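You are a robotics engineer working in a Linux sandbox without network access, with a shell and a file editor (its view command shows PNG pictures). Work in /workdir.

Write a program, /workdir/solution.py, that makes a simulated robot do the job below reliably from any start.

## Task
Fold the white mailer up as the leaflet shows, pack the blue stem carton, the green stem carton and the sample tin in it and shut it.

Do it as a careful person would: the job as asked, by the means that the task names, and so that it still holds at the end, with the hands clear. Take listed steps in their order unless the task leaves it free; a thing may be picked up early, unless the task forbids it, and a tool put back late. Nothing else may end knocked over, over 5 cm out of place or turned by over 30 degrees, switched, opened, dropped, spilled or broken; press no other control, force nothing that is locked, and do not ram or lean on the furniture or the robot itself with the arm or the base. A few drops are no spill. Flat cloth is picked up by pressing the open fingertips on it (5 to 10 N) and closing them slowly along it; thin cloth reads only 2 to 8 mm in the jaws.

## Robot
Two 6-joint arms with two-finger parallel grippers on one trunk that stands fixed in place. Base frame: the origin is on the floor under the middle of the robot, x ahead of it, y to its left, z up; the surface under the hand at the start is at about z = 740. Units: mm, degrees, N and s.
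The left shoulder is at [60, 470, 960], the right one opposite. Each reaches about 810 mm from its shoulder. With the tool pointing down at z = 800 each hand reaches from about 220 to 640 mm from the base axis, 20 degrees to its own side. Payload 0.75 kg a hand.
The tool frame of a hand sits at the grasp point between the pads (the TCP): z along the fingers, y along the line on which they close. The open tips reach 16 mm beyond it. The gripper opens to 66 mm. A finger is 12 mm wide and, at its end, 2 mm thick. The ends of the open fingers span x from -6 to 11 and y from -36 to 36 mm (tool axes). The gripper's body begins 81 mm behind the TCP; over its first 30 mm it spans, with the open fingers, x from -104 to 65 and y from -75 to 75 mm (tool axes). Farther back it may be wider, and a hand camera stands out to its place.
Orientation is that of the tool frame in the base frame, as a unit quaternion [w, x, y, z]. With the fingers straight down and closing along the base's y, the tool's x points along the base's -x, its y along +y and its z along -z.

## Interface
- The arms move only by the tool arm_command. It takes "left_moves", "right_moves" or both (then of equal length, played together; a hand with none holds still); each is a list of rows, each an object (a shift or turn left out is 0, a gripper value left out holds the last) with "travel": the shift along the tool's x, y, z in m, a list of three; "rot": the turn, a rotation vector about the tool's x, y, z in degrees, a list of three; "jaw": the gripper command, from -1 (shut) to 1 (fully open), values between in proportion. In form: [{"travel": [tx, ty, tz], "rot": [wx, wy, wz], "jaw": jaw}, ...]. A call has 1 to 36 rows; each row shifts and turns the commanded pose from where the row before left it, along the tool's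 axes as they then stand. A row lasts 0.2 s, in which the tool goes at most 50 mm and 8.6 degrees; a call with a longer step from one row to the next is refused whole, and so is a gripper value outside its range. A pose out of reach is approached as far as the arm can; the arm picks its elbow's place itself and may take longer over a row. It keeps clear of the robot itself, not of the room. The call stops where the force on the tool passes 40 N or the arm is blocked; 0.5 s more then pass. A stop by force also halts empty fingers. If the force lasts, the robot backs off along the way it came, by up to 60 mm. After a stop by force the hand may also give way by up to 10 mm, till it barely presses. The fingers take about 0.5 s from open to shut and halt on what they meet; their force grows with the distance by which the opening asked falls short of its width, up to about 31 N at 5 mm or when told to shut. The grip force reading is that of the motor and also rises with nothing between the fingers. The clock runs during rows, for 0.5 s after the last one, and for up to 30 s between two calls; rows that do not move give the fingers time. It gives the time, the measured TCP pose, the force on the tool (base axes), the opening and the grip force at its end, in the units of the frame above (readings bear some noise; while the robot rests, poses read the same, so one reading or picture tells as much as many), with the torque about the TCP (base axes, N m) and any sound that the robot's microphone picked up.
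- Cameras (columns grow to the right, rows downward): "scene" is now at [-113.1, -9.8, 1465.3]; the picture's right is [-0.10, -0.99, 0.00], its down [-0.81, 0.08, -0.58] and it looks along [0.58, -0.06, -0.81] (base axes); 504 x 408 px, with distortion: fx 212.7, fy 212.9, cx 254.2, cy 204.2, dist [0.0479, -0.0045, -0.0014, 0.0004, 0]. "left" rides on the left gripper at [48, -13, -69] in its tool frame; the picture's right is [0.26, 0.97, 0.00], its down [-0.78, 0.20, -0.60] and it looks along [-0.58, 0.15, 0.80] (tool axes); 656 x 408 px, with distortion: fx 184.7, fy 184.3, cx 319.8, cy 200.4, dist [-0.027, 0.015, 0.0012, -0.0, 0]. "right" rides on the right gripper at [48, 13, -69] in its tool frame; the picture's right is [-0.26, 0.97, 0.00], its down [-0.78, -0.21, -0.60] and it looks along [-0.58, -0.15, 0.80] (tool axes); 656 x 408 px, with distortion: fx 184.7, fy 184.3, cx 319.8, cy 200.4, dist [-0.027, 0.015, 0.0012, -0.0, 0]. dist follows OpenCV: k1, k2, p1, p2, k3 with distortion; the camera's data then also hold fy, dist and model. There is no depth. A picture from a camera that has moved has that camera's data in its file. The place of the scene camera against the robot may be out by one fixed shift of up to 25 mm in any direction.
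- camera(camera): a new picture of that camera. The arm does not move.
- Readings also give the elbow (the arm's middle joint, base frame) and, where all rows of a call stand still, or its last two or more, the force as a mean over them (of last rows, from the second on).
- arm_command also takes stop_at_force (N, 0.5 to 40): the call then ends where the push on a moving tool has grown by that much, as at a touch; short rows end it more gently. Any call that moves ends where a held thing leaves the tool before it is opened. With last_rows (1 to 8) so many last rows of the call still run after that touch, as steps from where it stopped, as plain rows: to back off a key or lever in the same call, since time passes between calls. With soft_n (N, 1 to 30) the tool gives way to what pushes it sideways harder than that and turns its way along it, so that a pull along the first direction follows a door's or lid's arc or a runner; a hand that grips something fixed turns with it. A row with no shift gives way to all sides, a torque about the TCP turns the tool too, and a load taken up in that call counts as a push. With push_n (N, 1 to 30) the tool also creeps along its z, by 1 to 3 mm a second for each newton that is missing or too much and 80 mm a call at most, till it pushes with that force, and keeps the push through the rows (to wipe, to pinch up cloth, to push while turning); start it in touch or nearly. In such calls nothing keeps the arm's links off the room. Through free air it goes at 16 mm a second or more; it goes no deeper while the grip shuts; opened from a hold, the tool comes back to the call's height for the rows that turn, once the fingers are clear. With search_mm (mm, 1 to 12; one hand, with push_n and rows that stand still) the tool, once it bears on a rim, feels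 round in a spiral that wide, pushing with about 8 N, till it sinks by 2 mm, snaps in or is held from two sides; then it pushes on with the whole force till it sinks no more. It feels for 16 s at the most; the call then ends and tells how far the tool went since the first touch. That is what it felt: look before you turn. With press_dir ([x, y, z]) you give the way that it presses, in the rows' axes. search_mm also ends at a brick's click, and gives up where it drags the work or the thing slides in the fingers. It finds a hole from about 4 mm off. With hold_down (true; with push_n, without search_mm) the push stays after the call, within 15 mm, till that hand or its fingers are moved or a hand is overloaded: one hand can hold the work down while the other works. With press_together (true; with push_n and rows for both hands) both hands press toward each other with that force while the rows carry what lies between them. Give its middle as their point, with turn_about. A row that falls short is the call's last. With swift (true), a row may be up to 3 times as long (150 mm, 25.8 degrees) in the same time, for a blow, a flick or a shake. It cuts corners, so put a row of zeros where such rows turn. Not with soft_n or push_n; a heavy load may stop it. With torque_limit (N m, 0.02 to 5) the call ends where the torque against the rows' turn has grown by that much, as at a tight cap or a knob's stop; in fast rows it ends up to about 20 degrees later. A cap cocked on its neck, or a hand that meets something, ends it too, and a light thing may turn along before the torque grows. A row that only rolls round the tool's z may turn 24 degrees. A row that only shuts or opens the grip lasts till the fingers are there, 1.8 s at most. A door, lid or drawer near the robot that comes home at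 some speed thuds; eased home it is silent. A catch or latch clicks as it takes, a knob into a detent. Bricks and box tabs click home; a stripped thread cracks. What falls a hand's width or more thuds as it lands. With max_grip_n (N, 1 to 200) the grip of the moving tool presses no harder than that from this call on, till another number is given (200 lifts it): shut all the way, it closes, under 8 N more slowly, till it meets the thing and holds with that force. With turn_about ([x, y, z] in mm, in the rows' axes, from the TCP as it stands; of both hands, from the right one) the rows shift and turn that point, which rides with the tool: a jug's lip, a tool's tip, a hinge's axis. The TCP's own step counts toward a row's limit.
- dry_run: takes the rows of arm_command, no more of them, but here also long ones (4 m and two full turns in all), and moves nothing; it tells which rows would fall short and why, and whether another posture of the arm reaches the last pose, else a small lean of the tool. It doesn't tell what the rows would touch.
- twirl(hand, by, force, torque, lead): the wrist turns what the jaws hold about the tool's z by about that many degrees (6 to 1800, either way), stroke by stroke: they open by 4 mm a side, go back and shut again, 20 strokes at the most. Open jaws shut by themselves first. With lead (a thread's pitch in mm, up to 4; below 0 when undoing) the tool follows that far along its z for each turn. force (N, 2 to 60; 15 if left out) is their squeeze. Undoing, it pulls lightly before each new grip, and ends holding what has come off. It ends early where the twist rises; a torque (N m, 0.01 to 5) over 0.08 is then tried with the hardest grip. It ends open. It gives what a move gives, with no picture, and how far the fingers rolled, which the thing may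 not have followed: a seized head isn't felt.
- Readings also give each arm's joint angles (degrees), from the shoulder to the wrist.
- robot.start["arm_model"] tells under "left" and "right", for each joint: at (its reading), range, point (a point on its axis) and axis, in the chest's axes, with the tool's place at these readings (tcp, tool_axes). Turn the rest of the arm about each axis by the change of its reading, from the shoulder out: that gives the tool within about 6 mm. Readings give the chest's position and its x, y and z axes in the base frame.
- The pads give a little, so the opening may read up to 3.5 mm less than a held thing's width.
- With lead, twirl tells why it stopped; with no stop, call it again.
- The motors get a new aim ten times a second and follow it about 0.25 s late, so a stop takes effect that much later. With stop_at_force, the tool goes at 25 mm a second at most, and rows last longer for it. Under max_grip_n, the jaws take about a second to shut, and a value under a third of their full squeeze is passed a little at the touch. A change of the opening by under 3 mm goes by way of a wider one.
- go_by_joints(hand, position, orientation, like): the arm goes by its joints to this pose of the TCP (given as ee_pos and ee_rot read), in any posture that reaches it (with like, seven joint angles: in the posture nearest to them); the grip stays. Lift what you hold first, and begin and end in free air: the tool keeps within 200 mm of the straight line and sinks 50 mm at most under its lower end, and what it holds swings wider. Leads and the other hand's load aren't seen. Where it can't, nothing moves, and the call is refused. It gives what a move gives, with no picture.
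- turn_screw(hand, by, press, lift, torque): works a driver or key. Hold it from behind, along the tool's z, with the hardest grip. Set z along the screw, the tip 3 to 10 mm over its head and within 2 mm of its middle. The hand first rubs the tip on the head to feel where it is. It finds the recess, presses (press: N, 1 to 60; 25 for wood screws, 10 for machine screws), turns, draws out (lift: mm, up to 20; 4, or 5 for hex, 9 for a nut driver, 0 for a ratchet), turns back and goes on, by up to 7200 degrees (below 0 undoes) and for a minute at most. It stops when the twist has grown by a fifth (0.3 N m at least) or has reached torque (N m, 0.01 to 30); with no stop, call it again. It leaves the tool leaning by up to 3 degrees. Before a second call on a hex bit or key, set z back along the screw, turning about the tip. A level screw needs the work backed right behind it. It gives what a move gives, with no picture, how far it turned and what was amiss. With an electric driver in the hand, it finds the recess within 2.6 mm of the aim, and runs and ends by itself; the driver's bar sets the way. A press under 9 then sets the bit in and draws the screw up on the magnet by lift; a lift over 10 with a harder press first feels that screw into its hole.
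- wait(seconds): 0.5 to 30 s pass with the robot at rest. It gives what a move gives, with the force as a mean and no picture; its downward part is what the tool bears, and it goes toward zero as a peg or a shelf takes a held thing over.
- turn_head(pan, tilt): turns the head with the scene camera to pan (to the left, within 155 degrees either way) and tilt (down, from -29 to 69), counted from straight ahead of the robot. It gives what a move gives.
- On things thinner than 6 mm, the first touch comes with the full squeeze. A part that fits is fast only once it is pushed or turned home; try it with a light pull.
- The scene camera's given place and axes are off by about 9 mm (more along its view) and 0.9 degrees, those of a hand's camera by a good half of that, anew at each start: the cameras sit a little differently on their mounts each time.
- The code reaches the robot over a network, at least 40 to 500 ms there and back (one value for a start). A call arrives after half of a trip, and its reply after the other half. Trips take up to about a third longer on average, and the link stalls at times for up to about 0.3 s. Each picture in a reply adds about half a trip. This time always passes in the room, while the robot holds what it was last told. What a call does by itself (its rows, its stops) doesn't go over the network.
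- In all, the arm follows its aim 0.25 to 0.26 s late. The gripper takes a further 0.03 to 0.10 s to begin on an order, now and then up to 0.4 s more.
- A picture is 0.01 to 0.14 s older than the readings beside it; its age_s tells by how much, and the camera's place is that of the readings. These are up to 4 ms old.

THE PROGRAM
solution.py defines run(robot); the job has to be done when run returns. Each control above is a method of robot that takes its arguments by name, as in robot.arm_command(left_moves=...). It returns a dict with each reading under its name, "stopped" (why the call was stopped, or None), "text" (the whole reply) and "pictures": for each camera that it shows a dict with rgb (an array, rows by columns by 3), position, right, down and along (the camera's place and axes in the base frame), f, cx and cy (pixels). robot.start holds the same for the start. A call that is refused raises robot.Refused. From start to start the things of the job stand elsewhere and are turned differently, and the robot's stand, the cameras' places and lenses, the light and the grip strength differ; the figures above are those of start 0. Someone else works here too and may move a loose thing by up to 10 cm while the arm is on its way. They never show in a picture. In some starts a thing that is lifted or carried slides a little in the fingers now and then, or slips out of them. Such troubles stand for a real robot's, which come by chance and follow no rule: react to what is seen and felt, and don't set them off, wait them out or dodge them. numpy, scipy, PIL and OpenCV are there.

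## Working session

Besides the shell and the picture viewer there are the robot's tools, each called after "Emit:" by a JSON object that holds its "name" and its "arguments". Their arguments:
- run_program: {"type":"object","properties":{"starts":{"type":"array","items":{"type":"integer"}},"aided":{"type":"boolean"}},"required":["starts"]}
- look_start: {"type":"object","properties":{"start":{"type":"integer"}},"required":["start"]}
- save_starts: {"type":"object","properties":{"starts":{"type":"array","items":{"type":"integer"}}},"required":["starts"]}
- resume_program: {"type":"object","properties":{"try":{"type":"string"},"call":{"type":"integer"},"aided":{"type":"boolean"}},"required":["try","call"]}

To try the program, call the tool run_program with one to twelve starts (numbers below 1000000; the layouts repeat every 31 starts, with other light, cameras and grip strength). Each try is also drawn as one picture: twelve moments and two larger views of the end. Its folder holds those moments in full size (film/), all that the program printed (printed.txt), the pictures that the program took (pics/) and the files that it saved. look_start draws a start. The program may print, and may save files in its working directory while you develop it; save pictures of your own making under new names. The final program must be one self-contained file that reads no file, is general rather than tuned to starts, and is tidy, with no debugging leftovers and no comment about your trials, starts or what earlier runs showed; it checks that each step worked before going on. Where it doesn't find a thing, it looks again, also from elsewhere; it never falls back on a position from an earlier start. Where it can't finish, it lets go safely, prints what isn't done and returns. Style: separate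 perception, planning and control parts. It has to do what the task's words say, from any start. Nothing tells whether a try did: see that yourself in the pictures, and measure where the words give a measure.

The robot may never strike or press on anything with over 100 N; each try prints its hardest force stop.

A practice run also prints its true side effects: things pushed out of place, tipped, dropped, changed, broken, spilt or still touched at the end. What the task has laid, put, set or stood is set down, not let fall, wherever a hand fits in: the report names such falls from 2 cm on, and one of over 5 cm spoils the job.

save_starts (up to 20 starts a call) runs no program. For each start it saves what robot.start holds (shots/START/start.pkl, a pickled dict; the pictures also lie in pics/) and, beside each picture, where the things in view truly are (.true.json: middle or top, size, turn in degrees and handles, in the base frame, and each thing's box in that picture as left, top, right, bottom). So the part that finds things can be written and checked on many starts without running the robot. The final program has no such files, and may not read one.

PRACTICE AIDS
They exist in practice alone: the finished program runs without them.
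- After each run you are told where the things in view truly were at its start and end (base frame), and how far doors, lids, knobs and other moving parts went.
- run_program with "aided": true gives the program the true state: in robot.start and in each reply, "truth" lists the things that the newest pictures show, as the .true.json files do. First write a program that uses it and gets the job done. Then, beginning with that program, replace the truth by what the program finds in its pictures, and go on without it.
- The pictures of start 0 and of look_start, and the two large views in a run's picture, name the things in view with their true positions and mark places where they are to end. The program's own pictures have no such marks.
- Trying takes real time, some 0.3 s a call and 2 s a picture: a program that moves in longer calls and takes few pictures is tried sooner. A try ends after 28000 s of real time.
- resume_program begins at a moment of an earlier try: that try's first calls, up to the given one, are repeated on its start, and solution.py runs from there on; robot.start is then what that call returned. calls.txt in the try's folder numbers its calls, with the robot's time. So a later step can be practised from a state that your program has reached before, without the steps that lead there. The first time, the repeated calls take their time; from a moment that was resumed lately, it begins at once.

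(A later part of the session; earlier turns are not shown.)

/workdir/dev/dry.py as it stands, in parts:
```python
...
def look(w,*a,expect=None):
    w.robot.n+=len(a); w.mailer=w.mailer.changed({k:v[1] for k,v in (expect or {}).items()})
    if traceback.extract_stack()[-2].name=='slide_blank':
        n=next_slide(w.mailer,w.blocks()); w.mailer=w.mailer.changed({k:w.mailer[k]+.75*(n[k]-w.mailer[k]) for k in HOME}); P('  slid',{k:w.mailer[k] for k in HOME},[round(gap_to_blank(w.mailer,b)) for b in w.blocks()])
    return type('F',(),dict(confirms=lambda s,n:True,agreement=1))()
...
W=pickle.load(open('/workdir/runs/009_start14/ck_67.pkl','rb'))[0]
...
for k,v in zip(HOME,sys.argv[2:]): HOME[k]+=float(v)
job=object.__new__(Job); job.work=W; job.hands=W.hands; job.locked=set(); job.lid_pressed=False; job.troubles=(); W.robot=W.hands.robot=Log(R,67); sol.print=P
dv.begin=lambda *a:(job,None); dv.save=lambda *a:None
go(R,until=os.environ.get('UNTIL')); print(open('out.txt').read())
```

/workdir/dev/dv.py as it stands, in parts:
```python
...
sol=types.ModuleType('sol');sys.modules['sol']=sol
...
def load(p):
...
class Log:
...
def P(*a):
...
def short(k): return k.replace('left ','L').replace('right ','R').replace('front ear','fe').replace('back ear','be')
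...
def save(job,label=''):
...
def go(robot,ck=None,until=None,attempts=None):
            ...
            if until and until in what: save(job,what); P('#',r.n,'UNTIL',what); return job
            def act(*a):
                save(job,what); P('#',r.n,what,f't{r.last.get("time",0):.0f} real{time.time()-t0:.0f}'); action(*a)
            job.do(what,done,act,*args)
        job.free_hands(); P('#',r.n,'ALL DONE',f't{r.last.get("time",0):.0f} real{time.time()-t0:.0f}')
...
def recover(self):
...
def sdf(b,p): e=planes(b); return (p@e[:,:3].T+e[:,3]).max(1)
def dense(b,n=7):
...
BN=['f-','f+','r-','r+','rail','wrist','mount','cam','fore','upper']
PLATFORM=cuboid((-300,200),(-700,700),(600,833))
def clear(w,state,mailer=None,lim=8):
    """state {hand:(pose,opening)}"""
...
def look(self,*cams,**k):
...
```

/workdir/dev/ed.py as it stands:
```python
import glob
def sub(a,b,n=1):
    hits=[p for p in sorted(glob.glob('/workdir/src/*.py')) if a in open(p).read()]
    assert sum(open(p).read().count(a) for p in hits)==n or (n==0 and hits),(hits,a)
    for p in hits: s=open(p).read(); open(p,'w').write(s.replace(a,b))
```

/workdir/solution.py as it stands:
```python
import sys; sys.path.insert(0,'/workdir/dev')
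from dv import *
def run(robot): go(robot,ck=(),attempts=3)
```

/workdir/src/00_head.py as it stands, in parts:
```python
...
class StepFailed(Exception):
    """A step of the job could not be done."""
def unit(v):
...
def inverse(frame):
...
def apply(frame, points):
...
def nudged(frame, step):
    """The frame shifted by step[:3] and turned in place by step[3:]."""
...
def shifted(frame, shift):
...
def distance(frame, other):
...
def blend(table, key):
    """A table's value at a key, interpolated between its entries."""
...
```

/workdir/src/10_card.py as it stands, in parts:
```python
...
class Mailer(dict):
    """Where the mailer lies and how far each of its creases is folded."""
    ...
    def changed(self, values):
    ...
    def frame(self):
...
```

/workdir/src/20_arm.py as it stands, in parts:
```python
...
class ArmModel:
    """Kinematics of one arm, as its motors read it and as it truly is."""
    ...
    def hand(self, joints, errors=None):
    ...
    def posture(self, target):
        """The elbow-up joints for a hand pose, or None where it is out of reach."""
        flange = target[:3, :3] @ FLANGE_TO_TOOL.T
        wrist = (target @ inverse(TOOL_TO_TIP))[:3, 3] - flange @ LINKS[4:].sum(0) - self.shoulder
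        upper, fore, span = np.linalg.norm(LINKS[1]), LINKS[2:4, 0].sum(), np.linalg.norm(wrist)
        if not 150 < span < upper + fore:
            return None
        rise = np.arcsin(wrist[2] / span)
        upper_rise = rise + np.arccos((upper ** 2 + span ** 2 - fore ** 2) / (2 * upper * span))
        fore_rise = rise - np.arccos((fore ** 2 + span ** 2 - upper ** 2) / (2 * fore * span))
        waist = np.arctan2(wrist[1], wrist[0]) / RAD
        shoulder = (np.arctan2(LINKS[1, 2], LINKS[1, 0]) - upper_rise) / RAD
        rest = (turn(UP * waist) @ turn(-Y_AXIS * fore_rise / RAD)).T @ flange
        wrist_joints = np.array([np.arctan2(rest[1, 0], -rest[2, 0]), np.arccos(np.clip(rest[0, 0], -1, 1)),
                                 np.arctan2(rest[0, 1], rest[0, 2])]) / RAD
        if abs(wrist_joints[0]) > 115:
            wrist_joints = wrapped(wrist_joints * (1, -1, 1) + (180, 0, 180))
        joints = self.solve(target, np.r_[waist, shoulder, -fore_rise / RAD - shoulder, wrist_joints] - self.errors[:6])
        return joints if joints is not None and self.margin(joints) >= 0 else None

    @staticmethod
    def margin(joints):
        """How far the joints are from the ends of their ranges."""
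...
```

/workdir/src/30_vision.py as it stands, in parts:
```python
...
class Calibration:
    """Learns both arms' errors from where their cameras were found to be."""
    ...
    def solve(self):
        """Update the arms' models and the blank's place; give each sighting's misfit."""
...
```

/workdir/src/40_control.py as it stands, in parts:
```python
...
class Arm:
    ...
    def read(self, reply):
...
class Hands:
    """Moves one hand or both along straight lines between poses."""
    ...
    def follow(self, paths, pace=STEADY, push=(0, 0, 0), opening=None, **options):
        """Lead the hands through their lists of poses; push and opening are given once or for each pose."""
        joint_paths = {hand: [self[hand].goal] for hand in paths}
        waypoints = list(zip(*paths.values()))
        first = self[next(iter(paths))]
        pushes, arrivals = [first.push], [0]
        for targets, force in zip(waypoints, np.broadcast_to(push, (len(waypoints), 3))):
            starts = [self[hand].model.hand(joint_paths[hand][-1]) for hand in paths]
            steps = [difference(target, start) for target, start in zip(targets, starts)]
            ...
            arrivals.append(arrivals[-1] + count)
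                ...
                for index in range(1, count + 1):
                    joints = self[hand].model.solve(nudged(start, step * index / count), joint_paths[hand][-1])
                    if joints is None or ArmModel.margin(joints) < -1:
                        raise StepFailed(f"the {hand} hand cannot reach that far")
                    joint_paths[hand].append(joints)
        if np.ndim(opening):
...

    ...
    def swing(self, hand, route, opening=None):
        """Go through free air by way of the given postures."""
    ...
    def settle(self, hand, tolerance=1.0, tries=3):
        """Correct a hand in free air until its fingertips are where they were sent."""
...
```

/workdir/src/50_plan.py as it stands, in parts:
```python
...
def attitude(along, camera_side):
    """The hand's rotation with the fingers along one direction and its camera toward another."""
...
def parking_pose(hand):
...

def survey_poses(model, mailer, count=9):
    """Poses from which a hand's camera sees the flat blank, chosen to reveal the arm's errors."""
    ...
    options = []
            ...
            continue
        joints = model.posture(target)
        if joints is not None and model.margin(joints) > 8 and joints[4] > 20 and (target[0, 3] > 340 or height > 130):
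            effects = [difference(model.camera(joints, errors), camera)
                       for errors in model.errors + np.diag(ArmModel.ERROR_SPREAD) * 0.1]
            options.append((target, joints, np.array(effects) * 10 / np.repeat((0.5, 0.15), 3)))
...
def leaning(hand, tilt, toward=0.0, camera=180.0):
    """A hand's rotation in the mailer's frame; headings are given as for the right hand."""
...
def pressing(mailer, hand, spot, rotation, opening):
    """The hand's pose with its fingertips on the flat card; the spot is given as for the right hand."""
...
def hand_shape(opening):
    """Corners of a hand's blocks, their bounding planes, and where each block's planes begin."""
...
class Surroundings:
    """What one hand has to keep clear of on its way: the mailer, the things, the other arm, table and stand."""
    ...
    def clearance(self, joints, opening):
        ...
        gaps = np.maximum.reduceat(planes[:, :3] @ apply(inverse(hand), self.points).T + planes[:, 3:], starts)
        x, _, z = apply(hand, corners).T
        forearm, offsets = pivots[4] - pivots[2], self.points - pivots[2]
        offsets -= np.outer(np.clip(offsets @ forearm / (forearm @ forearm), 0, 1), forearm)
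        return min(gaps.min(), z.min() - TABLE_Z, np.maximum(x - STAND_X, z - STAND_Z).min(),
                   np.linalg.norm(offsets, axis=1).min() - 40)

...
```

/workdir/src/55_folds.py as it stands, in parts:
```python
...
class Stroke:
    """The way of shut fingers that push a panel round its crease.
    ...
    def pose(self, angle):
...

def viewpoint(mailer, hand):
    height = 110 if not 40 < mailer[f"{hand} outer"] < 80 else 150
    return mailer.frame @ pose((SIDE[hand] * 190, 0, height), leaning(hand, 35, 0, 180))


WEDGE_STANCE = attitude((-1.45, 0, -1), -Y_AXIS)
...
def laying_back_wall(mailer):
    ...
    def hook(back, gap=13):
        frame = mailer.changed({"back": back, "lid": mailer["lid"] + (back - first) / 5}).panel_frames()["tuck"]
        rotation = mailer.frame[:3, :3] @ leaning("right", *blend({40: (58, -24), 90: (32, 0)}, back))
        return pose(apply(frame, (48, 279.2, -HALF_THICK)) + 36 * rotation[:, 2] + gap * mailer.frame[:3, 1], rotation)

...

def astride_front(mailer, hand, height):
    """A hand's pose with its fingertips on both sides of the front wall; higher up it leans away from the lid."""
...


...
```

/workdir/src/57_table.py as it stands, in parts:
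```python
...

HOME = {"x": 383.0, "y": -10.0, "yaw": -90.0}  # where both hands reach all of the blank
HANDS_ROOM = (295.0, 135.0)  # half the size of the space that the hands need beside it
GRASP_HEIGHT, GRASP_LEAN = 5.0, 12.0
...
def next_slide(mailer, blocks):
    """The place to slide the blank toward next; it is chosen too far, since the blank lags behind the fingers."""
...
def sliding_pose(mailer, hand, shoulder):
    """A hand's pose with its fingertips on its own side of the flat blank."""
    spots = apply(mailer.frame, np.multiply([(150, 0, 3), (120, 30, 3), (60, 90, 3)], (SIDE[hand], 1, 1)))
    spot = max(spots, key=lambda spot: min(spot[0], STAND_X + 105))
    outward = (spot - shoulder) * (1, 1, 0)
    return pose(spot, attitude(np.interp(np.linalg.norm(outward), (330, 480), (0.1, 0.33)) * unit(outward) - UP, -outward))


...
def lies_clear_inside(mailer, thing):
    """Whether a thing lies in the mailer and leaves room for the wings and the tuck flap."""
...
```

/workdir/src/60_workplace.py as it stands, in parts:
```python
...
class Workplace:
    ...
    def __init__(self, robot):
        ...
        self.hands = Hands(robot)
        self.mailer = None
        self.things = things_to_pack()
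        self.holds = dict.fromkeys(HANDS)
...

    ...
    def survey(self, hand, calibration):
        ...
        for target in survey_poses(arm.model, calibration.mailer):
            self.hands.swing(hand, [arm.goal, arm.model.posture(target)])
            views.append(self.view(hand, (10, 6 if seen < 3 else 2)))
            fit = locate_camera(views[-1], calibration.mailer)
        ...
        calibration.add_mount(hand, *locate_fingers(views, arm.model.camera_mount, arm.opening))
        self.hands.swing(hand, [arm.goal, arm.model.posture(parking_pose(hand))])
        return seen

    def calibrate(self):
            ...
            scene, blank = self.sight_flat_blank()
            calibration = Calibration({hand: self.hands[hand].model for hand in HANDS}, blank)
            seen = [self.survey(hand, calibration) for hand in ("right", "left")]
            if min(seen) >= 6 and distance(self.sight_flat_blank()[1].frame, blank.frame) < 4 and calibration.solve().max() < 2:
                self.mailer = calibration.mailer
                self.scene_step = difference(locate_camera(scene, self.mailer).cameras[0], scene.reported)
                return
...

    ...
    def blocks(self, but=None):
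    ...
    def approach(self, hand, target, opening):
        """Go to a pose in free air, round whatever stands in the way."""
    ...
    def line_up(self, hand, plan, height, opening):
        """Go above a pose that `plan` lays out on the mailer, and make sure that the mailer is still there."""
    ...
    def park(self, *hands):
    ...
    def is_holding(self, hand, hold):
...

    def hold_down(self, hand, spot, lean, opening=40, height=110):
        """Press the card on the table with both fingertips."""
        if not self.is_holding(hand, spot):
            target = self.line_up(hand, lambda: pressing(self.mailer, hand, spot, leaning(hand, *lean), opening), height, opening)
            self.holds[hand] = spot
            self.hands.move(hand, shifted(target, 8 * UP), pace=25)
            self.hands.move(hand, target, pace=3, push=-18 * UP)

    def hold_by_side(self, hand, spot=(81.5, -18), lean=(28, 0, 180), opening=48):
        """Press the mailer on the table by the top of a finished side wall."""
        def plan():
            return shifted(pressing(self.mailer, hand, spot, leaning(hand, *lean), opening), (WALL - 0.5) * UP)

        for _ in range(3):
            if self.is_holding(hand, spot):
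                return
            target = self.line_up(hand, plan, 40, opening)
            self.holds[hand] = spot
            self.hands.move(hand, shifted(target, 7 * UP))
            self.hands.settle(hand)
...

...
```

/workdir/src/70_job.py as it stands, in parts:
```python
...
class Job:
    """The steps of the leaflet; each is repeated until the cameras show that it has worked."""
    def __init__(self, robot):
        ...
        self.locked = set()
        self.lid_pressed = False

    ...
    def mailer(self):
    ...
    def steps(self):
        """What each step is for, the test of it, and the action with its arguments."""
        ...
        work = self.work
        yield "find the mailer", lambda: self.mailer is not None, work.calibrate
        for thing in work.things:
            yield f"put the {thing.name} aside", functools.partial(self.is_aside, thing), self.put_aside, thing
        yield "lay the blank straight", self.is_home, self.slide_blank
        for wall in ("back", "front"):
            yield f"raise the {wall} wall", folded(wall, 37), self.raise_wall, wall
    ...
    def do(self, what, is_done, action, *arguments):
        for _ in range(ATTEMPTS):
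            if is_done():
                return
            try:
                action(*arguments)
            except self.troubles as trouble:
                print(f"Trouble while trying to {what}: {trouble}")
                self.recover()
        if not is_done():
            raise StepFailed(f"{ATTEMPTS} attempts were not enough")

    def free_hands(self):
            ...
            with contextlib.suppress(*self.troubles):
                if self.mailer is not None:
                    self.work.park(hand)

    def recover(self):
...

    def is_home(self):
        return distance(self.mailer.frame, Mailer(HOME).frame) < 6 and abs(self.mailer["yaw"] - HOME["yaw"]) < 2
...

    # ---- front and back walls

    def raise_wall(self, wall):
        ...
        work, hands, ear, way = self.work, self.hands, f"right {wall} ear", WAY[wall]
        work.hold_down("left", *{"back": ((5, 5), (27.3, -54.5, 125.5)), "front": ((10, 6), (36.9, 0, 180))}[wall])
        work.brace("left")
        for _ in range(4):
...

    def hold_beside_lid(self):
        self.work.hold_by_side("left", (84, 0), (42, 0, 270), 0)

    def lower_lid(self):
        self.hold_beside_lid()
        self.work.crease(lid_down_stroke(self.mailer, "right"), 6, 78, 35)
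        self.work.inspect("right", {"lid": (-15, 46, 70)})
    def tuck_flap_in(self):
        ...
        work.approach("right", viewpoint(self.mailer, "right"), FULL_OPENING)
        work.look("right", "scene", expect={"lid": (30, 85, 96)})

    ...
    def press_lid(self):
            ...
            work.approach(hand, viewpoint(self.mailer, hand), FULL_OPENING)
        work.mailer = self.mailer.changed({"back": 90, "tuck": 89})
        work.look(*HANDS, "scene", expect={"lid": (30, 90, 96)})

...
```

```bash
cd /workdir/dev && python3 - <<'EOF'
from ed import sub
sub('''    Tables give, against the panel's angle, the hand's lean, the share of the
    folding force that the arm aims ahead for, and how other creases give way.
    """

    def __init__(self, mailer, hand, name, spot, leans, effort, giving=(), face=-1):
        self.mailer, self.hand, self.name, self.face = mailer, hand, name, face
        self.spot = SIDE[hand] * spot[0], spot[1]
        self.leans, self.effort, self.giving = leans, effort, dict(giving)
''','''    Tables give, against the panel's angle, the spot that is touched, the hand's lean, the
    share of the folding force that the arm aims ahead for, and how other creases give way.
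    """

    def __init__(self, mailer, hand, name, spots, leans, effort, giving=(), face=-1):
        self.mailer, self.hand, self.name, self.face = mailer, hand, name, face
        self.spots, self.leans, self.effort, self.giving = spots, leans, effort, dict(giving)

    def spot(self, angle):
        return blend(self.spots, angle) * (SIDE[self.hand], 1)
''')
sub('self.name, self.spot, leaning(','self.name, self.spot(angle), leaning(')
sub('self.name, self.name, self.spot)','self.name, self.name, self.spot(angle))')
sub('wall, (10, 110), {0:','wall, {0: (10, 110)}, {0:')
sub('wall, (-42, -108), {0:','wall, {0: (-42, -108)}, {0:')
sub('name, (118, 160), {0:','name, {0: (118, 160)}, {0:')
sub('"lid", (55, 200), {','"lid", {0: (55, 200)}, {')
sub('"lid", (26, 210), {','"lid", {0: (26, 210)}, {')
sub('''    return Stroke(mailer, hand, name, (123, WAY[wall] * 80), leans,''','''    # The fingers climb on a front ear, which keeps its lower edge from jamming on the floor.
    spots = {"back": {0: (123, 80)}, "front": {-15: (124, -69), 70: (123, -82), 110: (123, -80)}}[wall]
    return Stroke(mailer, hand, name, spots, leans,''')
EOF
sed -i 's/^dv.begin=lambda \*a:(job,None); dv.save=lambda \*a:None/dv.begin=lambda *a:(job,None); SAVED=[]; dv.save=lambda j,l:SAVED.append((l,snap(j)))\ndef snap(j):\n    r=j.work.robot; j.work.robot=j.hands.robot=None; b=pickle.dumps(j); j.work.robot=j.hands.robot=r; return b/; s/^go(R,until=os.environ.get(.UNTIL.)); print(open(.out.txt.).read())/go(R,until=os.environ.get("UNTIL"))\nif __name__=="__main__": print(open("out.txt").read())/' dry.py
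cat > reach.py <<'EOF'
"""reach.py START [filter]: which offsets of the mailer each step tolerates"""
import sys,os; os.environ['OMP_NUM_THREADS']='1'; F=sys.argv[2:]; sys.argv=sys.argv[:2]
import dry; from dry import *; from multiprocessing import Pool
OFFS=[(0,0,-20),(0,0,-12),(0,0,-6),(0,0,0),(0,0,6),(0,0,12),(0,0,20),(-25,0,0),(15,0,0),(30,0,0),(0,-20,0),(0,20,0)]
rec=[]
def play(self,jp,pushes=None,opening=None,**k):
    for h,p in jp.items():
        rec.extend(p); self[h].goal=self[h].joints=np.array(p[-1])
        if opening is not None: self[h].opening=float(np.ravel(opening)[-1])
    self.clicks+=1
sol.Hands.play=play
def route(self,t,o,d):
    j=self.arm.model.posture(t)
    if j is None: raise StepFailed(self.arm.name)
    return [j,j]
sol.Surroundings.route=route
def one(i):
    l,b=SAVED[i]; out=[]
    for o in OFFS:
        j=pickle.loads(b); w=j.work; w.robot=j.hands.robot=W.robot; M=w.mailer; rec.clear()
        w.mailer=M.changed({k:HOME[k]+v for k,v in zip(HOME,o)}); w.holds=dict.fromkeys(HANDS)
        for t in w.things:
            if lies_clear_inside(M,t): t.place=w.mailer.frame@inverse(M.frame)@t.place
        _,_,act,*a=[s for s in j.steps() if s[0]==l][0]
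        try: act(*a); r=np.array(rec); out.append(f'{-r[:,2].min():3.0f}/{abs(r[:,5]).max():3.0f}')
        except StepFailed as e: out.append(f'{"L" if "left" in str(e) else "R"}!{[t.lineno for t in traceback.extract_tb(e.__traceback__) if "70_" in t.filename][-1]}'.rjust(7))
    return f'{l.replace("the ","")[:21]:21s} '+' '.join(out)
print(' '*21,*[','.join(map(str,o)).rjust(7) for o in OFFS])
print('\n'.join(Pool(2).map(one,[i for i,(l,_) in enumerate(SAVED) if 'aside' not in l and 'blank' not in l and (not F or any(f in l for f in F))],1)))
EOF
time python3 reach.py 14; python3 -c "
import pickle; s=pickle.load(open('/workdir/shots/14/start.pkl','rb')); print(s['arm_model']['left']['range'])"
```

```text
                      0,0,-20 0,0,-12  0,0,-6   0,0,0   0,0,6  0,0,12  0,0,20 -25,0,0  15,0,0  30,0,0 0,-20,0  0,20,0
raise back wall         L!136   R!157   9/155  15/145  21/136  28/128  44/118   8/141  19/148  24/150  12/145  19/146
raise front wall       15/172   R!157   R!157   2/107   2/114   9/122  21/137  -4/107   5/108   8/108   6/111  -2/104
stand back wall up      7/153  17/142  28/135  42/129  63/122   R!170   R!170  30/130  51/128  64/127  36/126  48/131
stand front wall up     R!178   R!179  29/168  27/161  25/154  24/146  22/135  22/165  31/159  35/157  20/161  35/161
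fold right back ear i   L!206   3/173   1/165   1/155  11/142  22/126  41/103  -5/154   6/155  10/156   3/150   4/160
fold right front ear    L!206   3/173   1/165  -1/155  -3/142  -4/126  -3/103  -6/154   1/155   4/156   3/150  -5/160
lock right side wall    L!206   3/173   1/165   1/165   4/168   R!263   R!262  -3/169   4/163   8/162   3/171   6/160
fold left back ear in  46/141  26/124  14/114   4/106  -5/ 99  -7/ 93  -0/ 87  -3/107   8/105  13/105   7/102   1/109
fold left front ear i   1/141  -4/124  -7/114  -9/113 -11/122  -7/133  -0/151 -14/114  -6/113  -4/113  -5/117 -11/109
lock left side wall     L!263  13/170   9/161   6/157   6/150   6/132   7/ 99   2/160   9/155  12/154  11/150   1/163
bend lid back          25/141  18/124  14/114  10/106   9/ 99  11/ 93  19/ 87   5/107  14/105  18/105  16/102   6/109
pack blue stem carton  35/ 84  32/ 76  31/ 69  31/ 62  31/ 59  31/ 62  31/ 68  31/ 60  34/ 62  39/ 63  37/ 59  31/ 65
push blue stem carton  26/ 61  25/ 51  24/ 44  23/ 36  23/ 28  24/ 21  25/ 11  18/ 33  27/ 38  31/ 39  30/ 35  17/ 38
pack green stem carto  19/ 94  19/ 89  20/ 86  20/ 83  21/ 80  22/ 81  24/ 89  15/ 87  24/ 81  28/ 79  15/ 82  27/ 84
pack sample tin        21/ 44  22/ 49  23/ 59  24/ 67  26/ 74  27/ 81  30/ 89  18/ 65  28/ 68  33/ 68  18/ 70  31/ 64
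crease tuck flap        R!335   R!335  32/166  19/155   8/143   L!342   L!342  11/160  24/152  30/149  22/154  16/156
fold left wing in       R!354   R!354  35/166  19/155   6/143   4/130   4/115  11/160  25/152  31/149  22/154  17/156
fold right wing in      9/120   9/135   9/147  17/158  32/169   L!354   L!354   9/163  23/155  29/153  15/159  19/157
lower lid               5/ 57   1/ 45   9/ 37  18/ 30  29/ 23  45/ 21   R!363  10/ 31  23/ 29  28/ 28  14/ 27  21/ 32
tuck flap in            R!372   R!376  22/171  19/165  16/159  14/152  12/142  15/169  21/163  24/161  13/166  25/165
press lid home          R!392  17/172  14/166  11/159   8/152   6/145   4/135   7/162  13/157  16/155   5/159  17/159
[[-175.0, 175.0], [-104.0, 70.0], [0.0, 0.0], [2.0, 178.0], [-175.0, 175.0], [-105.0, 126.0], [-175.0, 175.0]]
real	0m27.515s
user	0m35.405s
sys	0m3.171s
```

```bash
cd /workdir/dev && OFF=3,3,0 python3 where.py 064_start39 left 87 99 | cut -c1-90; OFF=3,3,0 python3 where.py 064_start39 right 93 96 | cut -c1-90;  grep -A7 "# 545 " ../runs/064_start34/out.txt | cut -c1-150; python3 - <<'EOF'
from dv import *
L=load('/workdir/runs/064_start32/log.pkl')
m=None
for n,k,r in L:
    if n=='note' and k['name']=='view' and k['n']<9: m0=k['arms']['right'][0]
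    if n=='note' and k['name']=='view': m=k['arms']['right'][0]
for n,k,r in L:
    if n=='note' and k['name']=='servo' and k['n'] in (7,9,10,12,15):
        g,aim,_,j,push,op=k['d']['right']
        print(k['n'],j.round(),m.hand(j)[:3,3].round(),[(b,round(sdf(PLATFORM,dense(x)).min())) for b,x in zip(BN[:9],m.blocks(j,op)) if sdf(PLATFORM,dense(x)).min()<30])
EOF
```

```text
88 l tip [-2.4 -0.8 13.5] goal [-4. -0. 12.] F [4. 2. 4.] 40.0 @ 386.0 -11.0 -90.0 0
89 l tip [-5.1 -2.4  3.5] goal [-4. -0.  4.] F [-7. -6. 25.] 40.0 @ 386.0 -11.0 -90.0 0
90 l tip [-5.  -2.4  3.7] goal [-4. -0.  4.] F [-11.  -6.  23.] 40.0 @ 386.0 -11.0 -90.0 0
91 r tip [-4.8 -2.3  3.7] goal [-4. -0.  4.] F [-9. -7. 24.] 40.0 @ 386.0 -11.0 -90.0 0
93 r tip [-4.8 -2.3  3.7] goal [-4. -0.  4.] F [-10.  -6.  25.] 40.0 @ 386.0 -11.0 -90.0 0
94 r tip [-4.7 -2.2  3.6] goal [-4. -0.  4.] F [-10.  -5.  24.] 40.0 @ 386.0 -11.0 -90.0 0
95 r tip [-4.8 -3.1  4.1] goal [-4. -1.  4.] F [-4. -3.  4.] 40.0 @ 387.0 -11.0 -90.0 0
96 go_b tip [-4.  -3.   3.8] goal [-4. -1.  4.] F [-3. -2. 19.] 40.0 @ 387.0 -11.0 -90.0 0
97 go_b tip [-4.  -2.7  3.6] goal [-4. -1.  4.] F [-3. -3. 20.] 40.0 @ 387.0 -11.0 -90.0 0
98 r tip [-4.5 -3.   3.9] goal [-4. -2.  4.] F [-4. -2. 19.] 40.0 @ 388.0 -11.0 -89.0 0
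99 r tip [-4.5 -2.6  4. ] goal [-4. -2.  4.] F [-3. -2. 20.] 40.0 @ 388.0 -11.0 -89.0 0
93 r tip [106.9  69.8  15.5] goal [108.  71.  14.] F [-2.  3.  5.] 65.8 @ 386.0 -11.0 -90.
94 r tip [108.3  69.2   6.2] goal [108.  71.   6.] F [ 4. -4. 10.] 65.8 @ 386.0 -11.0 -90.
95 r tip [112.   69.6   4.6] goal [108.  70.   6.] F [ 4. -4.  2.] 49.5 @ 387.0 -11.0 -90.
96 go_b tip [112.3  69.9   4.6] goal [108.  70.   6.] F [ 4. -3.  1.] 49.6 @ 387.0 -11.0 -
# 545 tuck the flap in t1254 real1525
556 look 0.82 @396,-7,-81.4 err 2,-4,-0 lid 51(TRUE 92) tuck 70?(TRUE 87) Ltop 81?(TRUE 95) Linner 98?(TRUE 85)
# 556 tuck the flap in t1281 real1598
568 look 0.84 @396,-6,-81.6 err 2,-3,-1 lid 50(TRUE 92) tuck 70?(TRUE 87) Ltop 81?(TRUE 95) Linner 98?(TRUE 85) Rtop 79(TRUE 83)
# 568 tuck the flap in t1307 real1674
580 look 0.85 @396,-6,-81.4 err 2,-3,-0 lid 48(TRUE 92) tuck 70?(TRUE 87) Ltop 81?(TRUE 95) Linner 98?(TRUE 85) Rtop 79(TRUE 83)
# 580 EXC StepFailed('3 attempts were not enough') ['dv.py:75', '70_job.py:64']
7 [ 78.  -2.  43. -47.  45. -97.] [ 236. -172.  888.] []
9 [ 63.   3.  42.  -4.  44. -80.] [ 206. -209.  828.] [('f-', 16), ('f+', -7)]
10 [ 62.   4.  42.  -3.  44. -80.] [ 206. -210.  828.] [('f-', 17), ('f+', -7)]
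12 [ 62.   4.  42.  -2.  44. -81.] [ 207. -210.  828.] [('f-', 18), ('f+', -7)]
15 [ 61.   4.  42.  -1.  44. -81.] [ 207. -210.  828.] [('f-', 19), ('f+', -7)]
```

```bash
cd /workdir/dev && cat lk.py
```

```text
"""lk.py RUN n...: redo a logged look and draw it"""
from looks import *
ims=[]
for l in looks(sys.argv[1]):
    if 'after' in l and str(l['n']) in sys.argv[2:]:
        views=[mk(*v) for v in l['views']]; ex=l['kw'].get('expect') or {}
        g=Mailer(l['before']).changed({n:v[1] for n,v in ex.items()}); t=time.time()
        f=refit_mailer(views,g,{n:(v[0],v[2]) for n,v in ex.items()})
        print(l['n'],round(f.agreement,2),round(time.time()-t,1),[v.name for v in views])
        for i,n in enumerate(PANELS):
            if n in ex or n!='floor' and abs(f.mailer[n]-l['truth'].get(n,0))>3: print('  ',n,round(f.mailer[n],1),'true',l['truth'].get(n),'found',f.found[i].round(1),'of',f.expected[i].round(1))
        ims.append(draw(f,None))
W=max(i.shape[1] for i in ims); cv2.imwrite('/workdir/pics/m.png',np.concatenate([np.pad(i,((0,0),(0,W-i.shape[1]),(0,0))) for i in ims])[:,:,::-1])
```

```bash
cd /workdir/dev && sed -i "s/ex=l\['kw'\].get('expect') or {}/ex=eval(os.environ['EX']) if 'EX' in os.environ else l['kw'].get('expect') or {}/; s/'of',f.expected\[i\].round(1))/'of',f.expected[i].round(1),'margin',round(f.margins.get(n,-1),1))/" lk.py && EX='{"lid":(30,85,96),"tuck":(60,92,110)}' python3 lk.py 064_start34 556 568 | grep -v "left"; EX='{"lid":(30,85,96),"tuck":(60,92,110)}' python3 lk.py 064_start36 596 584| grep -v "left"; python3 lk.py 064_start34 556 | grep lid
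```

```text
556 0.85 1.3 ['right', 'scene']
   lid 93.5 true 92.5 found 25.1 of 31.5 margin 10.0
   tuck 82.5 true 86.9 found 11.2 of 13.2 margin 5.0
   right wing 85.7 true 89.1 found 0.4 of 0.4 margin -1
568 0.88 1.3 ['right', 'scene']
   lid 94.6 true 92.5 found 21.5 of 22.5 margin 6.1
   tuck 83.8 true 87.0 found 11.5 of 14.0 margin 5.0
   right wing 85.7 true 89.1 found 0.4 of 0.4 margin -1
   right top 79.1 true 82.6 found 20.7 of 23.7 margin -1
584 0.81 1.0 ['right', 'scene']
   lid 48.4 true 46.9 found 39.9 of 62.9 margin 46.3
   tuck 70.6 true 71.3 found 76.2 of 76.2 margin 42.3
596 0.88 1.3 ['right', 'scene']
   lid 94.5 true 93.8 found 24.9 of 25.9 margin 6.0
   tuck 83.2 true 85.5 found 12.0 of 12.9 margin 5.2
   lid 50.7 true 92.5 found 16.1 of 21.7 margin 3.5
```

View /workdir/pics/m.png

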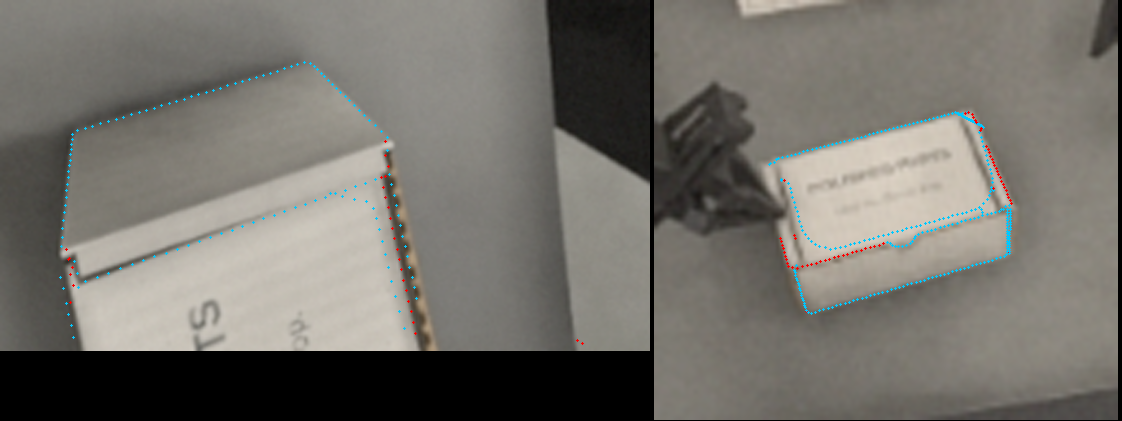

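```bash
cd /workdir/dev && python3 - <<'EOF'
from ed import sub
# A: twist limit
sub('''        return joints if joints is not None and self.margin(joints) >= 0 else None
''','''        return self.within_range(joints)

    @staticmethod
    def within_range(joints):
        """The joints if they are in range, else None; the hand's twist alone may fall a little short."""
        if joints is None:
            return None
        allowed = np.clip(joints, *JOINT_RANGE.T)
        return allowed if (np.abs(allowed - joints) <= (1, 1, 1, 1, 1, 14)).all() else None
''')
sub('''                    joints = self[hand].model.solve(nudged(start, step * index / count), joint_paths[hand][-1])
                    if joints is None or ArmModel.margin(joints) < -1:
''','''                    model = self[hand].model
                    joints = model.within_range(model.solve(nudged(start, step * index / count), joint_paths[hand][-1]))
                    if joints is None:
''')
# C: survey
sub('''def survey_poses(model''','''def gap_to_stand(points):
    return np.maximum(points[:, 0] - STAND_X, points[:, 2] - STAND_Z).min()


def survey_poses(model''')
sub('''        joints = model.posture(target)
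        if joints is not None and model.margin(joints) > 8 and joints[4] > 20 and (target[0, 3] > 340 or height > 130):
''','''        joints = model.posture(target)
        if (joints is not None and model.margin(joints) > 8 and joints[4] > 20 and joints[2] > -58
                and gap_to_stand(apply(target, hand_shape(FULL_OPENING)[0])) > 55):
''')
sub('''        x, _, z = apply(hand, corners).T
''','''        corners = apply(hand, corners)
''')
sub('''z.min() - TABLE_Z, np.maximum(x - STAND_X, z - STAND_Z).min(),
''','''corners[:, 2].min() - TABLE_Z, gap_to_stand(corners) - 15,
''')
sub('''            self.hands.swing(hand, [arm.goal, arm.model.posture(target)])
''','''            if arm.model.posture(target) is None:
                continue
            self.approach(hand, target, FULL_OPENING)
''')
sub('''        self.hands.swing(hand, [arm.goal, arm.model.posture(parking_pose(hand))])
''','''        self.park(hand)
''')
sub('''            calibration = Calibration({hand: self.hands[hand].model for hand in HANDS}, blank)
''','''            self.mailer = blank
            calibration = Calibration({hand: self.hands[hand].model for hand in HANDS}, blank)
''')
sub('''                self.mailer = calibration.mailer
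''','''                self.mailer, self.calibrated = calibration.mailer, True
''')
sub('''        self.mailer = None
        self.things''','''        self.mailer, self.calibrated = None, False
        self.things''')
sub('lambda: self.mailer is not None, work.calibrate','lambda: work.calibrated, work.calibrate')
sub('''        if self.mailer is not None:
            with contextlib.suppress(*self.troubles):
                self.work.look("scene")''','''        if self.work.calibrated:
            with contextlib.suppress(*self.troubles):
                self.work.look("scene")''')
# D: viewpoint
sub('''def viewpoint(mailer, hand):
''','''def viewpoint(mailer, hand):
    """A hand's pose from which its camera sees the walls or, once the tuck flap is creased, the lid."""
    if mailer["tuck"] > 40:
        return mailer.frame @ pose((SIDE[hand] * 180, -55, 145), leaning(hand, 60, 14, 180))
''')
# E
sub('work.look("right", "scene", expect={"lid": (30, 85, 96)})','work.look("right", "scene", expect={"lid": (30, 85, 96), "tuck": (60, 92, 110)})')
sub('''        work.mailer = self.mailer.changed({"back": 90, "tuck": 89})
        work.look(*HANDS, "scene", expect={"lid": (30, 90, 96)})''','''        work.mailer = self.mailer.changed({"back": 90})
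        work.look(*HANDS, "scene", expect={"lid": (30, 90, 96), "tuck": (60, 89, 110)})''')
# F
sub('def hold_down(self, hand, spot, lean, opening=40, height=110):','def hold_down(self, hand, spot, lean, opening=40, height=110, force=18):')
sub('pace=3, push=-18 * UP)','pace=3, push=-force * UP)')
sub('''        work.hold_down("left", *{"back": ((5, 5), (27.3, -54.5, 125.5)), "front": ((10, 6), (36.9, 0, 180))}[wall])
''','''        work.hold_down("left", *{"back": ((5, 5), (27, -55, 125)), "front": ((10, 6), (37, 0, 180))}[wall], force=15.5)
''')
# B: keep home
sub('''    """A hand's pose with its fingertips on its own side of the flat blank."""
    spots =''','''    """Pose and opening of a hand with its fingertips on its own side of the mailer, flat or locked."""
    if mailer[f"{hand} outer"] > 80:
        hold = BESIDE_LID if mailer[f"{hand} wing"] > 60 else ON_SIDE_WALL
        return pressing_side(mailer, hand, hold), hold[2]
    if max(mailer[name] for name in CREASES) > 8:
        return pressing(mailer, hand, (185, 0), leaning(hand, 15, 0, 270), 0), 0
    spots =''')
sub('''    return pose(spot, attitude(np.interp(np.linalg.norm(outward), (330, 480), (0.1, 0.33)) * unit(outward) - UP, -outward))
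''','''    return pose(spot, attitude(np.interp(np.linalg.norm(outward), (330, 480), (0.1, 0.33)) * unit(outward) - UP, -outward)), 30
''')
sub('''def astride_front(''','''# Spot, lean and opening of a hand on top of a finished side wall.
ON_SIDE_WALL = (81.5, -18), (28, 0, 180), 48
BESIDE_LID = (84, 0), (42, 0, 270), 0


def pressing_side(mailer, hand, hold):
    spot, lean, opening = hold
    return shifted(pressing(mailer, hand, spot, leaning(hand, *lean), opening), (WALL - 0.5) * UP)


def astride_front(''')
sub('''    def hold_by_side(self, hand, spot=(81.5, -18), lean=(28, 0, 180), opening=48):
        """Press the mailer on the table by the top of a finished side wall."""
        def plan():
            return shifted(pressing(self.mailer, hand, spot, leaning(hand, *lean), opening), (WALL - 0.5) * UP)

        for _ in range(3):
            if self.is_holding(hand, spot):
                return
            target = self.line_up(hand, plan, 40, opening)
            self.holds[hand] = spot
''','''    def hold_by_side(self, hand, hold=ON_SIDE_WALL):
        """Press the mailer on the table by the top of a finished side wall."""
        for _ in range(3):
            if self.is_holding(hand, hold):
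                return
            target = self.line_up(hand, lambda: pressing_side(self.mailer, hand, hold), 40, hold[2])
            self.holds[hand] = hold
''')
sub('''        if not self.is_holding(hand, spot):
            raise StepFailed(f"the {hand} hand slips''','''        if not self.is_holding(hand, hold):
            raise StepFailed(f"the {hand} hand slips''')
sub('''    def hold_beside_lid(self):
        self.work.hold_by_side("left", (84, 0), (42, 0, 270), 0)

''','')
sub('self.hold_beside_lid()\n        self.work.crease','self.work.hold_by_side("left", BESIDE_LID)\n        self.work.crease')
sub('self.hold_beside_lid()','work.hold_by_side("left", BESIDE_LID)',2)
s=open('/workdir/src/70_job.py').read()
a=s.index('    def is_home(self):'); b=s.index('    # ---- front and back walls')
s=s[:a]+'''    def is_home(self, shift=6.0, twist=2.0):
        return distance(self.mailer.frame, Mailer(HOME).frame) < shift and abs(self.mailer["yaw"] - HOME["yaw"]) < twist

    def slide_home(self):
        """Draw the mailer over the table under the fingertips of both hands."""
        def plan():
            return {hand: sliding_pose(self.mailer, hand, hands[hand].model.shoulder) for hand in HANDS}

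        work, hands = self.work, self.hands
        for _ in range(4):
            far = {hand: (shifted(spot, 45 * UP), opening) for hand, (spot, opening) in plan().items()
                   if distance(hands[hand].goal_pose, shifted(spot, 45 * UP)) > 35}
            for hand in sorted(far, key=lambda hand: work.holds[hand] is None):
                work.approach(hand, *far[hand])
            if far:
                work.look(*HANDS, "scene")
            spots = {hand: spot for hand, (spot, _) in plan().items()}
            motion = next_slide(self.mailer, work.blocks()).frame @ inverse(self.mailer.frame)
            hands.follow({hand: [shifted(spots[hand], 7 * UP)] for hand in HANDS})
            for hand in self.locked:
                hands.settle(hand, 1.5, 2)
            hands.follow({hand: [spots[hand]] for hand in HANDS}, pace=3, push=-9 * UP)
            hands.follow({hand: [motion @ spots[hand]] for hand in HANDS}, pace=6, push=-9 * UP)
            hands.follow({hand: [shifted(motion @ spots[hand], height * UP) for height in (15, 45)] for hand in HANDS})
            work.look(*HANDS, "scene")
            if self.is_home(*(10, 2.5) if self.laid_straight else ()):
                return

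    def keep_home(self):
        """Bring a mailer that has strayed back to where both hands reach all of it."""
        if self.laid_straight and not self.is_home(20, 4.5) and not any(10 < self.mailer[f"{side} outer"] < 80 for side in HANDS):
            self.slide_home()

'''+s[b:]
open('/workdir/src/70_job.py','w').write(s)
sub('''        yield "lay the blank straight", self.is_home, self.slide_blank
''','''        yield "lay the blank straight", lambda: self.laid_straight, self.lay_straight
''')
sub('''    def keep_home(self):''','''    def lay_straight(self):
        self.slide_home()
        self.laid_straight = self.is_home()

    def keep_home(self):''')
sub('self.lid_pressed = False','self.laid_straight = self.lid_pressed = False')
sub('''            try:
                action(*arguments)''','''            try:
                self.keep_home()
                action(*arguments)''')
EOF
sed -i "s/'slide_blank'/'slide_home' and 'motion' in sys._getframe(1).f_locals/; s/job.lid_pressed=False;/job.lid_pressed=job.laid_straight=False; W.calibrated=True;/" dry.py
python3 - <<'EOF'
s=open('dv.py').read()
s=s.replace("""            def act(*a):
                save(job,what); P('#',r.n,what,f't{r.last.get("time",0):.0f} real{time.time()-t0:.0f}'); action(*a)
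            job.do(what,done,act,*args)""","""            def check():
                ok=done()
                if not ok: save(job,what); P('#',r.n,what,f't{r.last.get("time",0):.0f} real{time.time()-t0:.0f}')
                return ok
            job.do(what,check,action,*args)""")
s+='''
_sh=sol.Job.slide_home
def slide_home_(self):
    if self.laid_straight: P('  RECENTRE',self.work.robot.n,{k:self.mailer[k] for k in HOME})
    _sh(self)
sol.Job.slide_home=slide_home_
'''
open('dv.py','w').write(s)
s=open('reach.py').read()
s=s.replace("try: act(*a);","try: (j.slide_home() if 'SLIDE' in os.environ else act(*a));").replace("{abs(r[:,5]).max():3.0f}","{abs(r[:,4]).min():3.0f}")
open('reach.py','w').write(s)
EOF
python3 reach.py 14; cat > t22.py <<'EOF'
import sys; sys.argv=['','14']
from dry import *
seen=set()
for l,b in SAVED[2:]:
    w=pickle.loads(b).work
    for dz in (3,45):
        S={h:sliding_pose(w.mailer,h,w.hands[h].model.shoulder) for h in HANDS}
        c=clear(w,{h:(shifted(p,dz*UP),o) for h,(p,o) in S.items()},None,10)
        if c and c not in seen: seen.add(c); print(l,dz,c)
for h in HANDS: print(w.hands[h].model.posture(viewpoint(w.mailer,h)).round())
EOF
python3 t22.py
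```

```text
                      0,0,-20 0,0,-12  0,0,-6   0,0,0   0,0,6  0,0,12  0,0,20 -25,0,0  15,0,0  30,0,0 0,-20,0  0,20,0
raise back wall         R!174   R!174   9/ 22  15/ 25  21/ 28  28/ 31  44/ 36   8/ 24  19/ 25  24/ 26  12/ 28  19/ 22
raise front wall       15/ 28   9/ 29   5/ 30   1/ 28   2/ 22   9/ 17  21/ 10  -4/ 25   5/ 29   8/ 31   6/ 28  -2/ 28
stand back wall up      7/ 19  17/ 28  28/ 35  42/ 32  63/ 27   R!187   R!187  30/ 31  51/ 33  64/ 34  36/ 31  48/ 33
stand front wall up     R!197  31/ 30  29/ 37  27/ 32  25/ 27  24/ 23  22/ 15  22/ 31  31/ 33  35/ 34  20/ 31  35/ 33
fold right back ear i   8/ 18   3/ 19   1/ 22   1/ 20  11/ 17  22/ 15  41/ 14  -5/ 18   6/ 22  10/ 24   3/ 22   4/ 19
fold right front ear    8/  9   3/ 16   1/ 22  -1/ 20  -3/ 17  -4/ 15  -3/ 14  -6/ 18   1/ 22   4/ 24   3/ 22  -5/ 19
lock right side wall    8/  3   3/  6   1/ 12   1/ 18   4/ 17   8/ 15  14/ 14  -3/ 15   4/ 19   8/ 21   3/ 19   6/ 17
fold left back ear in  46/ 20  26/ 25  14/ 26   4/ 22  -5/ 18  -7/ 14  -0/ 13  -3/ 21   8/ 22  13/ 23   7/ 20   1/ 23
fold left front ear i   1/ 20  -4/ 25  -7/ 29  -9/ 24 -11/ 19  -7/ 13  -0/  6 -14/ 22  -6/ 26  -4/ 27  -5/ 24 -11/ 25
lock left side wall    19/ 20  13/ 25   9/ 21   6/ 15   6/  9   6/  4   7/  2   2/ 12   9/ 16  12/ 18  11/ 15   1/ 15
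bend lid back          25/ 20  18/ 25  14/ 25  10/ 25   9/ 26  11/ 28  19/ 32   5/ 24  14/ 27  18/ 28  16/ 28   6/ 23
pack blue stem carton  35/ 37  32/ 34  31/ 31  31/ 30  31/ 28  31/ 27  31/ 26  31/ 28  34/ 31  39/ 32  37/ 31  31/ 28
push blue stem carton  26/ 42  25/ 41  24/ 41  23/ 42  23/ 42  24/ 44  25/ 45  18/ 40  27/ 43  31/ 45  30/ 45  17/ 39
pack green stem carto  19/ 21  19/ 21  20/ 21  20/ 21  21/ 21  22/ 21  24/ 21  15/ 21  24/ 21  28/ 21  15/ 21  27/ 21
pack sample tin        21/ 27  22/ 27  23/ 27  24/ 27  26/ 27  27/ 27  30/ 27  18/ 27  28/ 27  33/ 27  18/ 27  31/ 27
crease tuck flap        R!352  50/ 33  32/ 30  19/ 28   8/ 27   L!359   L!359  11/ 27  24/ 29  30/ 30  22/ 26  16/ 31
fold left wing in       R!371  63/ 33  35/ 30  19/ 28   6/ 27   4/ 26   4/ 26  11/ 27  25/ 29  31/ 30  22/ 26  17/ 31
fold right wing in      9/ 26   9/ 26   9/ 26  17/ 28  32/ 31  55/ 34   L!371   9/ 27  23/ 29  29/ 30  15/ 31  19/ 25
lower lid               5/ 33   1/ 38   9/ 39  18/ 33  29/ 27  45/ 21   R!377  10/ 30  23/ 34  28/ 35  14/ 32  21/ 33
tuck flap in           30/ 46  25/ 45  22/ 39  19/ 33  16/ 27  14/ 21  12/ 13  15/ 30  21/ 34  24/ 35  13/ 32  25/ 33
press lid home         21/ 46  17/ 45  14/ 39  11/ 33   8/ 27   6/ 21   4/ 13   7/ 30  13/ 34  16/ 35   5/ 32  17/ 33
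fold the left back ear in 3 r.f--Rtop 2; r.f+-Rtop 2; r.rail-Rwing 8
bend the lid back 3 l.f--Ltop 2; l.f+-Ltop 2; l.rail-Lwing 8; r.f--Rtop 2; r.f+-Rtop 2; r.rail-Rwing 8
pack the blue stem carton 3 l.f--Ltop 2; l.f+-Ltop 2; r.f--Rtop 2; r.f+-Rtop 2
fold the left wing in 3 l.f--Ltop 2; l.f+-Ltop 2; l.rail-Lwing 8; l.cam-tuck -1; r.f--Rtop 2; r.f+-Rtop 2; r.rail-Rwing 8; r.cam-tuck -1
fold the left wing in 45 l.r--tuck 8; r.r+-tuck 8
fold the right wing in 3 l.f--Ltop 2; l.f+-Ltop 1; r.f--Rtop 2; r.f+-Rtop 2; r.rail-Rwing 8; r.cam-tuck -1
fold the right wing in 45 r.r+-tuck 8
lower the lid 3 l.f--Ltop 2; l.f+-Ltop 1; r.f--Rtop 2
[-21.  18.  34. -77.  61. -58.]
[16. 16. 37. 73. 65. 53.]
```

```bash
cd /workdir/dev && python3 - <<'EOF'
from ed import sub
sub('hold = BESIDE_LID if mailer[f"{hand} wing"] > 60 else ON_SIDE_WALL','hold = BESIDE_LID if mailer[f"{hand} wing"] > 60 else BEFORE_WING')
sub('''BESIDE_LID = (84''','''BEFORE_WING = (81, -24), (36, 5, 180), 36
BESIDE_LID = (84''')
sub('''blend({40: (58, -24), 90: (32, 0)}, back))''','''blend({40: (58, HOME["yaw"] - mailer["yaw"] - 26), 90: (32, 0)}, back))''')
sub('''        for _ in range(ATTEMPTS):
            if is_done():
                return
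            try:
                self.keep_home()
''','''        leeway = WORKABLE
        for _ in range(ATTEMPTS):
            if is_done():
                return
            try:
                self.keep_home(leeway)
''')
sub('''                self.recover()
''','''                self.recover()
                leeway = NEAR
''')
sub('''    def is_home(self, shift=6.0, twist=2.0):
''','''    def is_home(self, leeway):
        shift, twist = leeway
''')
sub('def slide_home(self):','def slide_home(self, leeway):')
sub('if self.is_home(*(10, 2.5) if self.laid_straight else ()):','if self.is_home(leeway):')
sub('''        self.slide_home()
        self.laid_straight = self.is_home()''','''        self.slide_home(EXACT)
        self.laid_straight = self.is_home(EXACT)''')
sub('def keep_home(self):','def keep_home(self, leeway):')
sub('not self.is_home(20, 4.5) and','not self.is_home(leeway) and')
sub('            self.slide_home()','            self.slide_home(NEAR)')
sub('''HANDS_ROOM = ''','''EXACT, NEAR, WORKABLE = (6, 1.5), (10, 2.5), (22, 5)  # shifts and turns by which the mailer may be off it
HANDS_ROOM = ''')
sub('"y": -10.0, "yaw": -90.0}','"y": -10.0, "yaw": -91.0}')
s=open('dv.py').read()
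s=s.replace("def slide_home_(self):","def slide_home_(self,l):").replace("_sh(self)","_sh(self,l)")
open('dv.py','w').write(s)
EOF
python3 dry.py 14 | grep -v "^#" ; tail -1 /tmp/dry/out.txt; python3 reach.py 14 "stand the back"; cat > ../s <<'EOF'
#!/bin/bash
# s RUN: compact step summary
for d in /workdir/runs/${1}_*; do echo "== ${d##*/}"; grep -v "look\|spot\|far -\|click" $d/out.txt | sed -E 's/ t[0-9]+ real[0-9]*//; s/the //g; s/stopped in row [0-9]+ //; s/: force on tool.*/ 40N/; s/: held thing.*/ held/; s/Trouble while trying to [^:]*/TROUBLE/; s/ (stem carton|wall|ear in|flap)//g; s/^# //; s/right/R/g; s/left/L/g; s/fold //; s/sample //' | grep -v "put green aside\|put tin aside\|find mailer" | cut -c1-130 | tr '\n' '|' ; echo; done; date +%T
EOF
chmod +x ../s; python3 - <<'EOF'
from dv import *
import json
W=pickle.load(open('/workdir/runs/009_start14/ck_67.pkl','rb'))[0]
for x,y,yaw in ((319,-144,-98),(421,-87,-59),(329,-128,-75),(378,-164,-84),(345,-142,-120)):
    for h in HANDS:
        t=time.time(); ps=survey_poses(W.hands[h].model,Mailer(dict(x=x,y=y,yaw=yaw)),80); print(h,len(ps),round(time.time()-t,1),end='; ')
EOF
```

```text
  slid {x 385.6, y -44.4, yaw -93.2} [59, 155, 60]
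  slid {x 383.4, y -15.5, yaw -91.4} [39, 184, 91]

# 489 ALL DONE t0 real17
                      0,0,-20 0,0,-12  0,0,-6   0,0,0   0,0,6  0,0,12  0,0,20 -25,0,0  15,0,0  30,0,0 0,-20,0  0,20,0
stand back wall up     10/ 19  20/ 29  28/ 36  38/ 33  49/ 28  65/ 24   R!190  27/ 31  45/ 34  56/ 35  33/ 32  43/ 34
left 80 0.5; right 80 0.3; left 80 0.4; right 80 0.3; left 80 0.4; right 80 0.3; left 80 0.5; right 80 0.3; left 80 0.5; right 80 0.3; 
```

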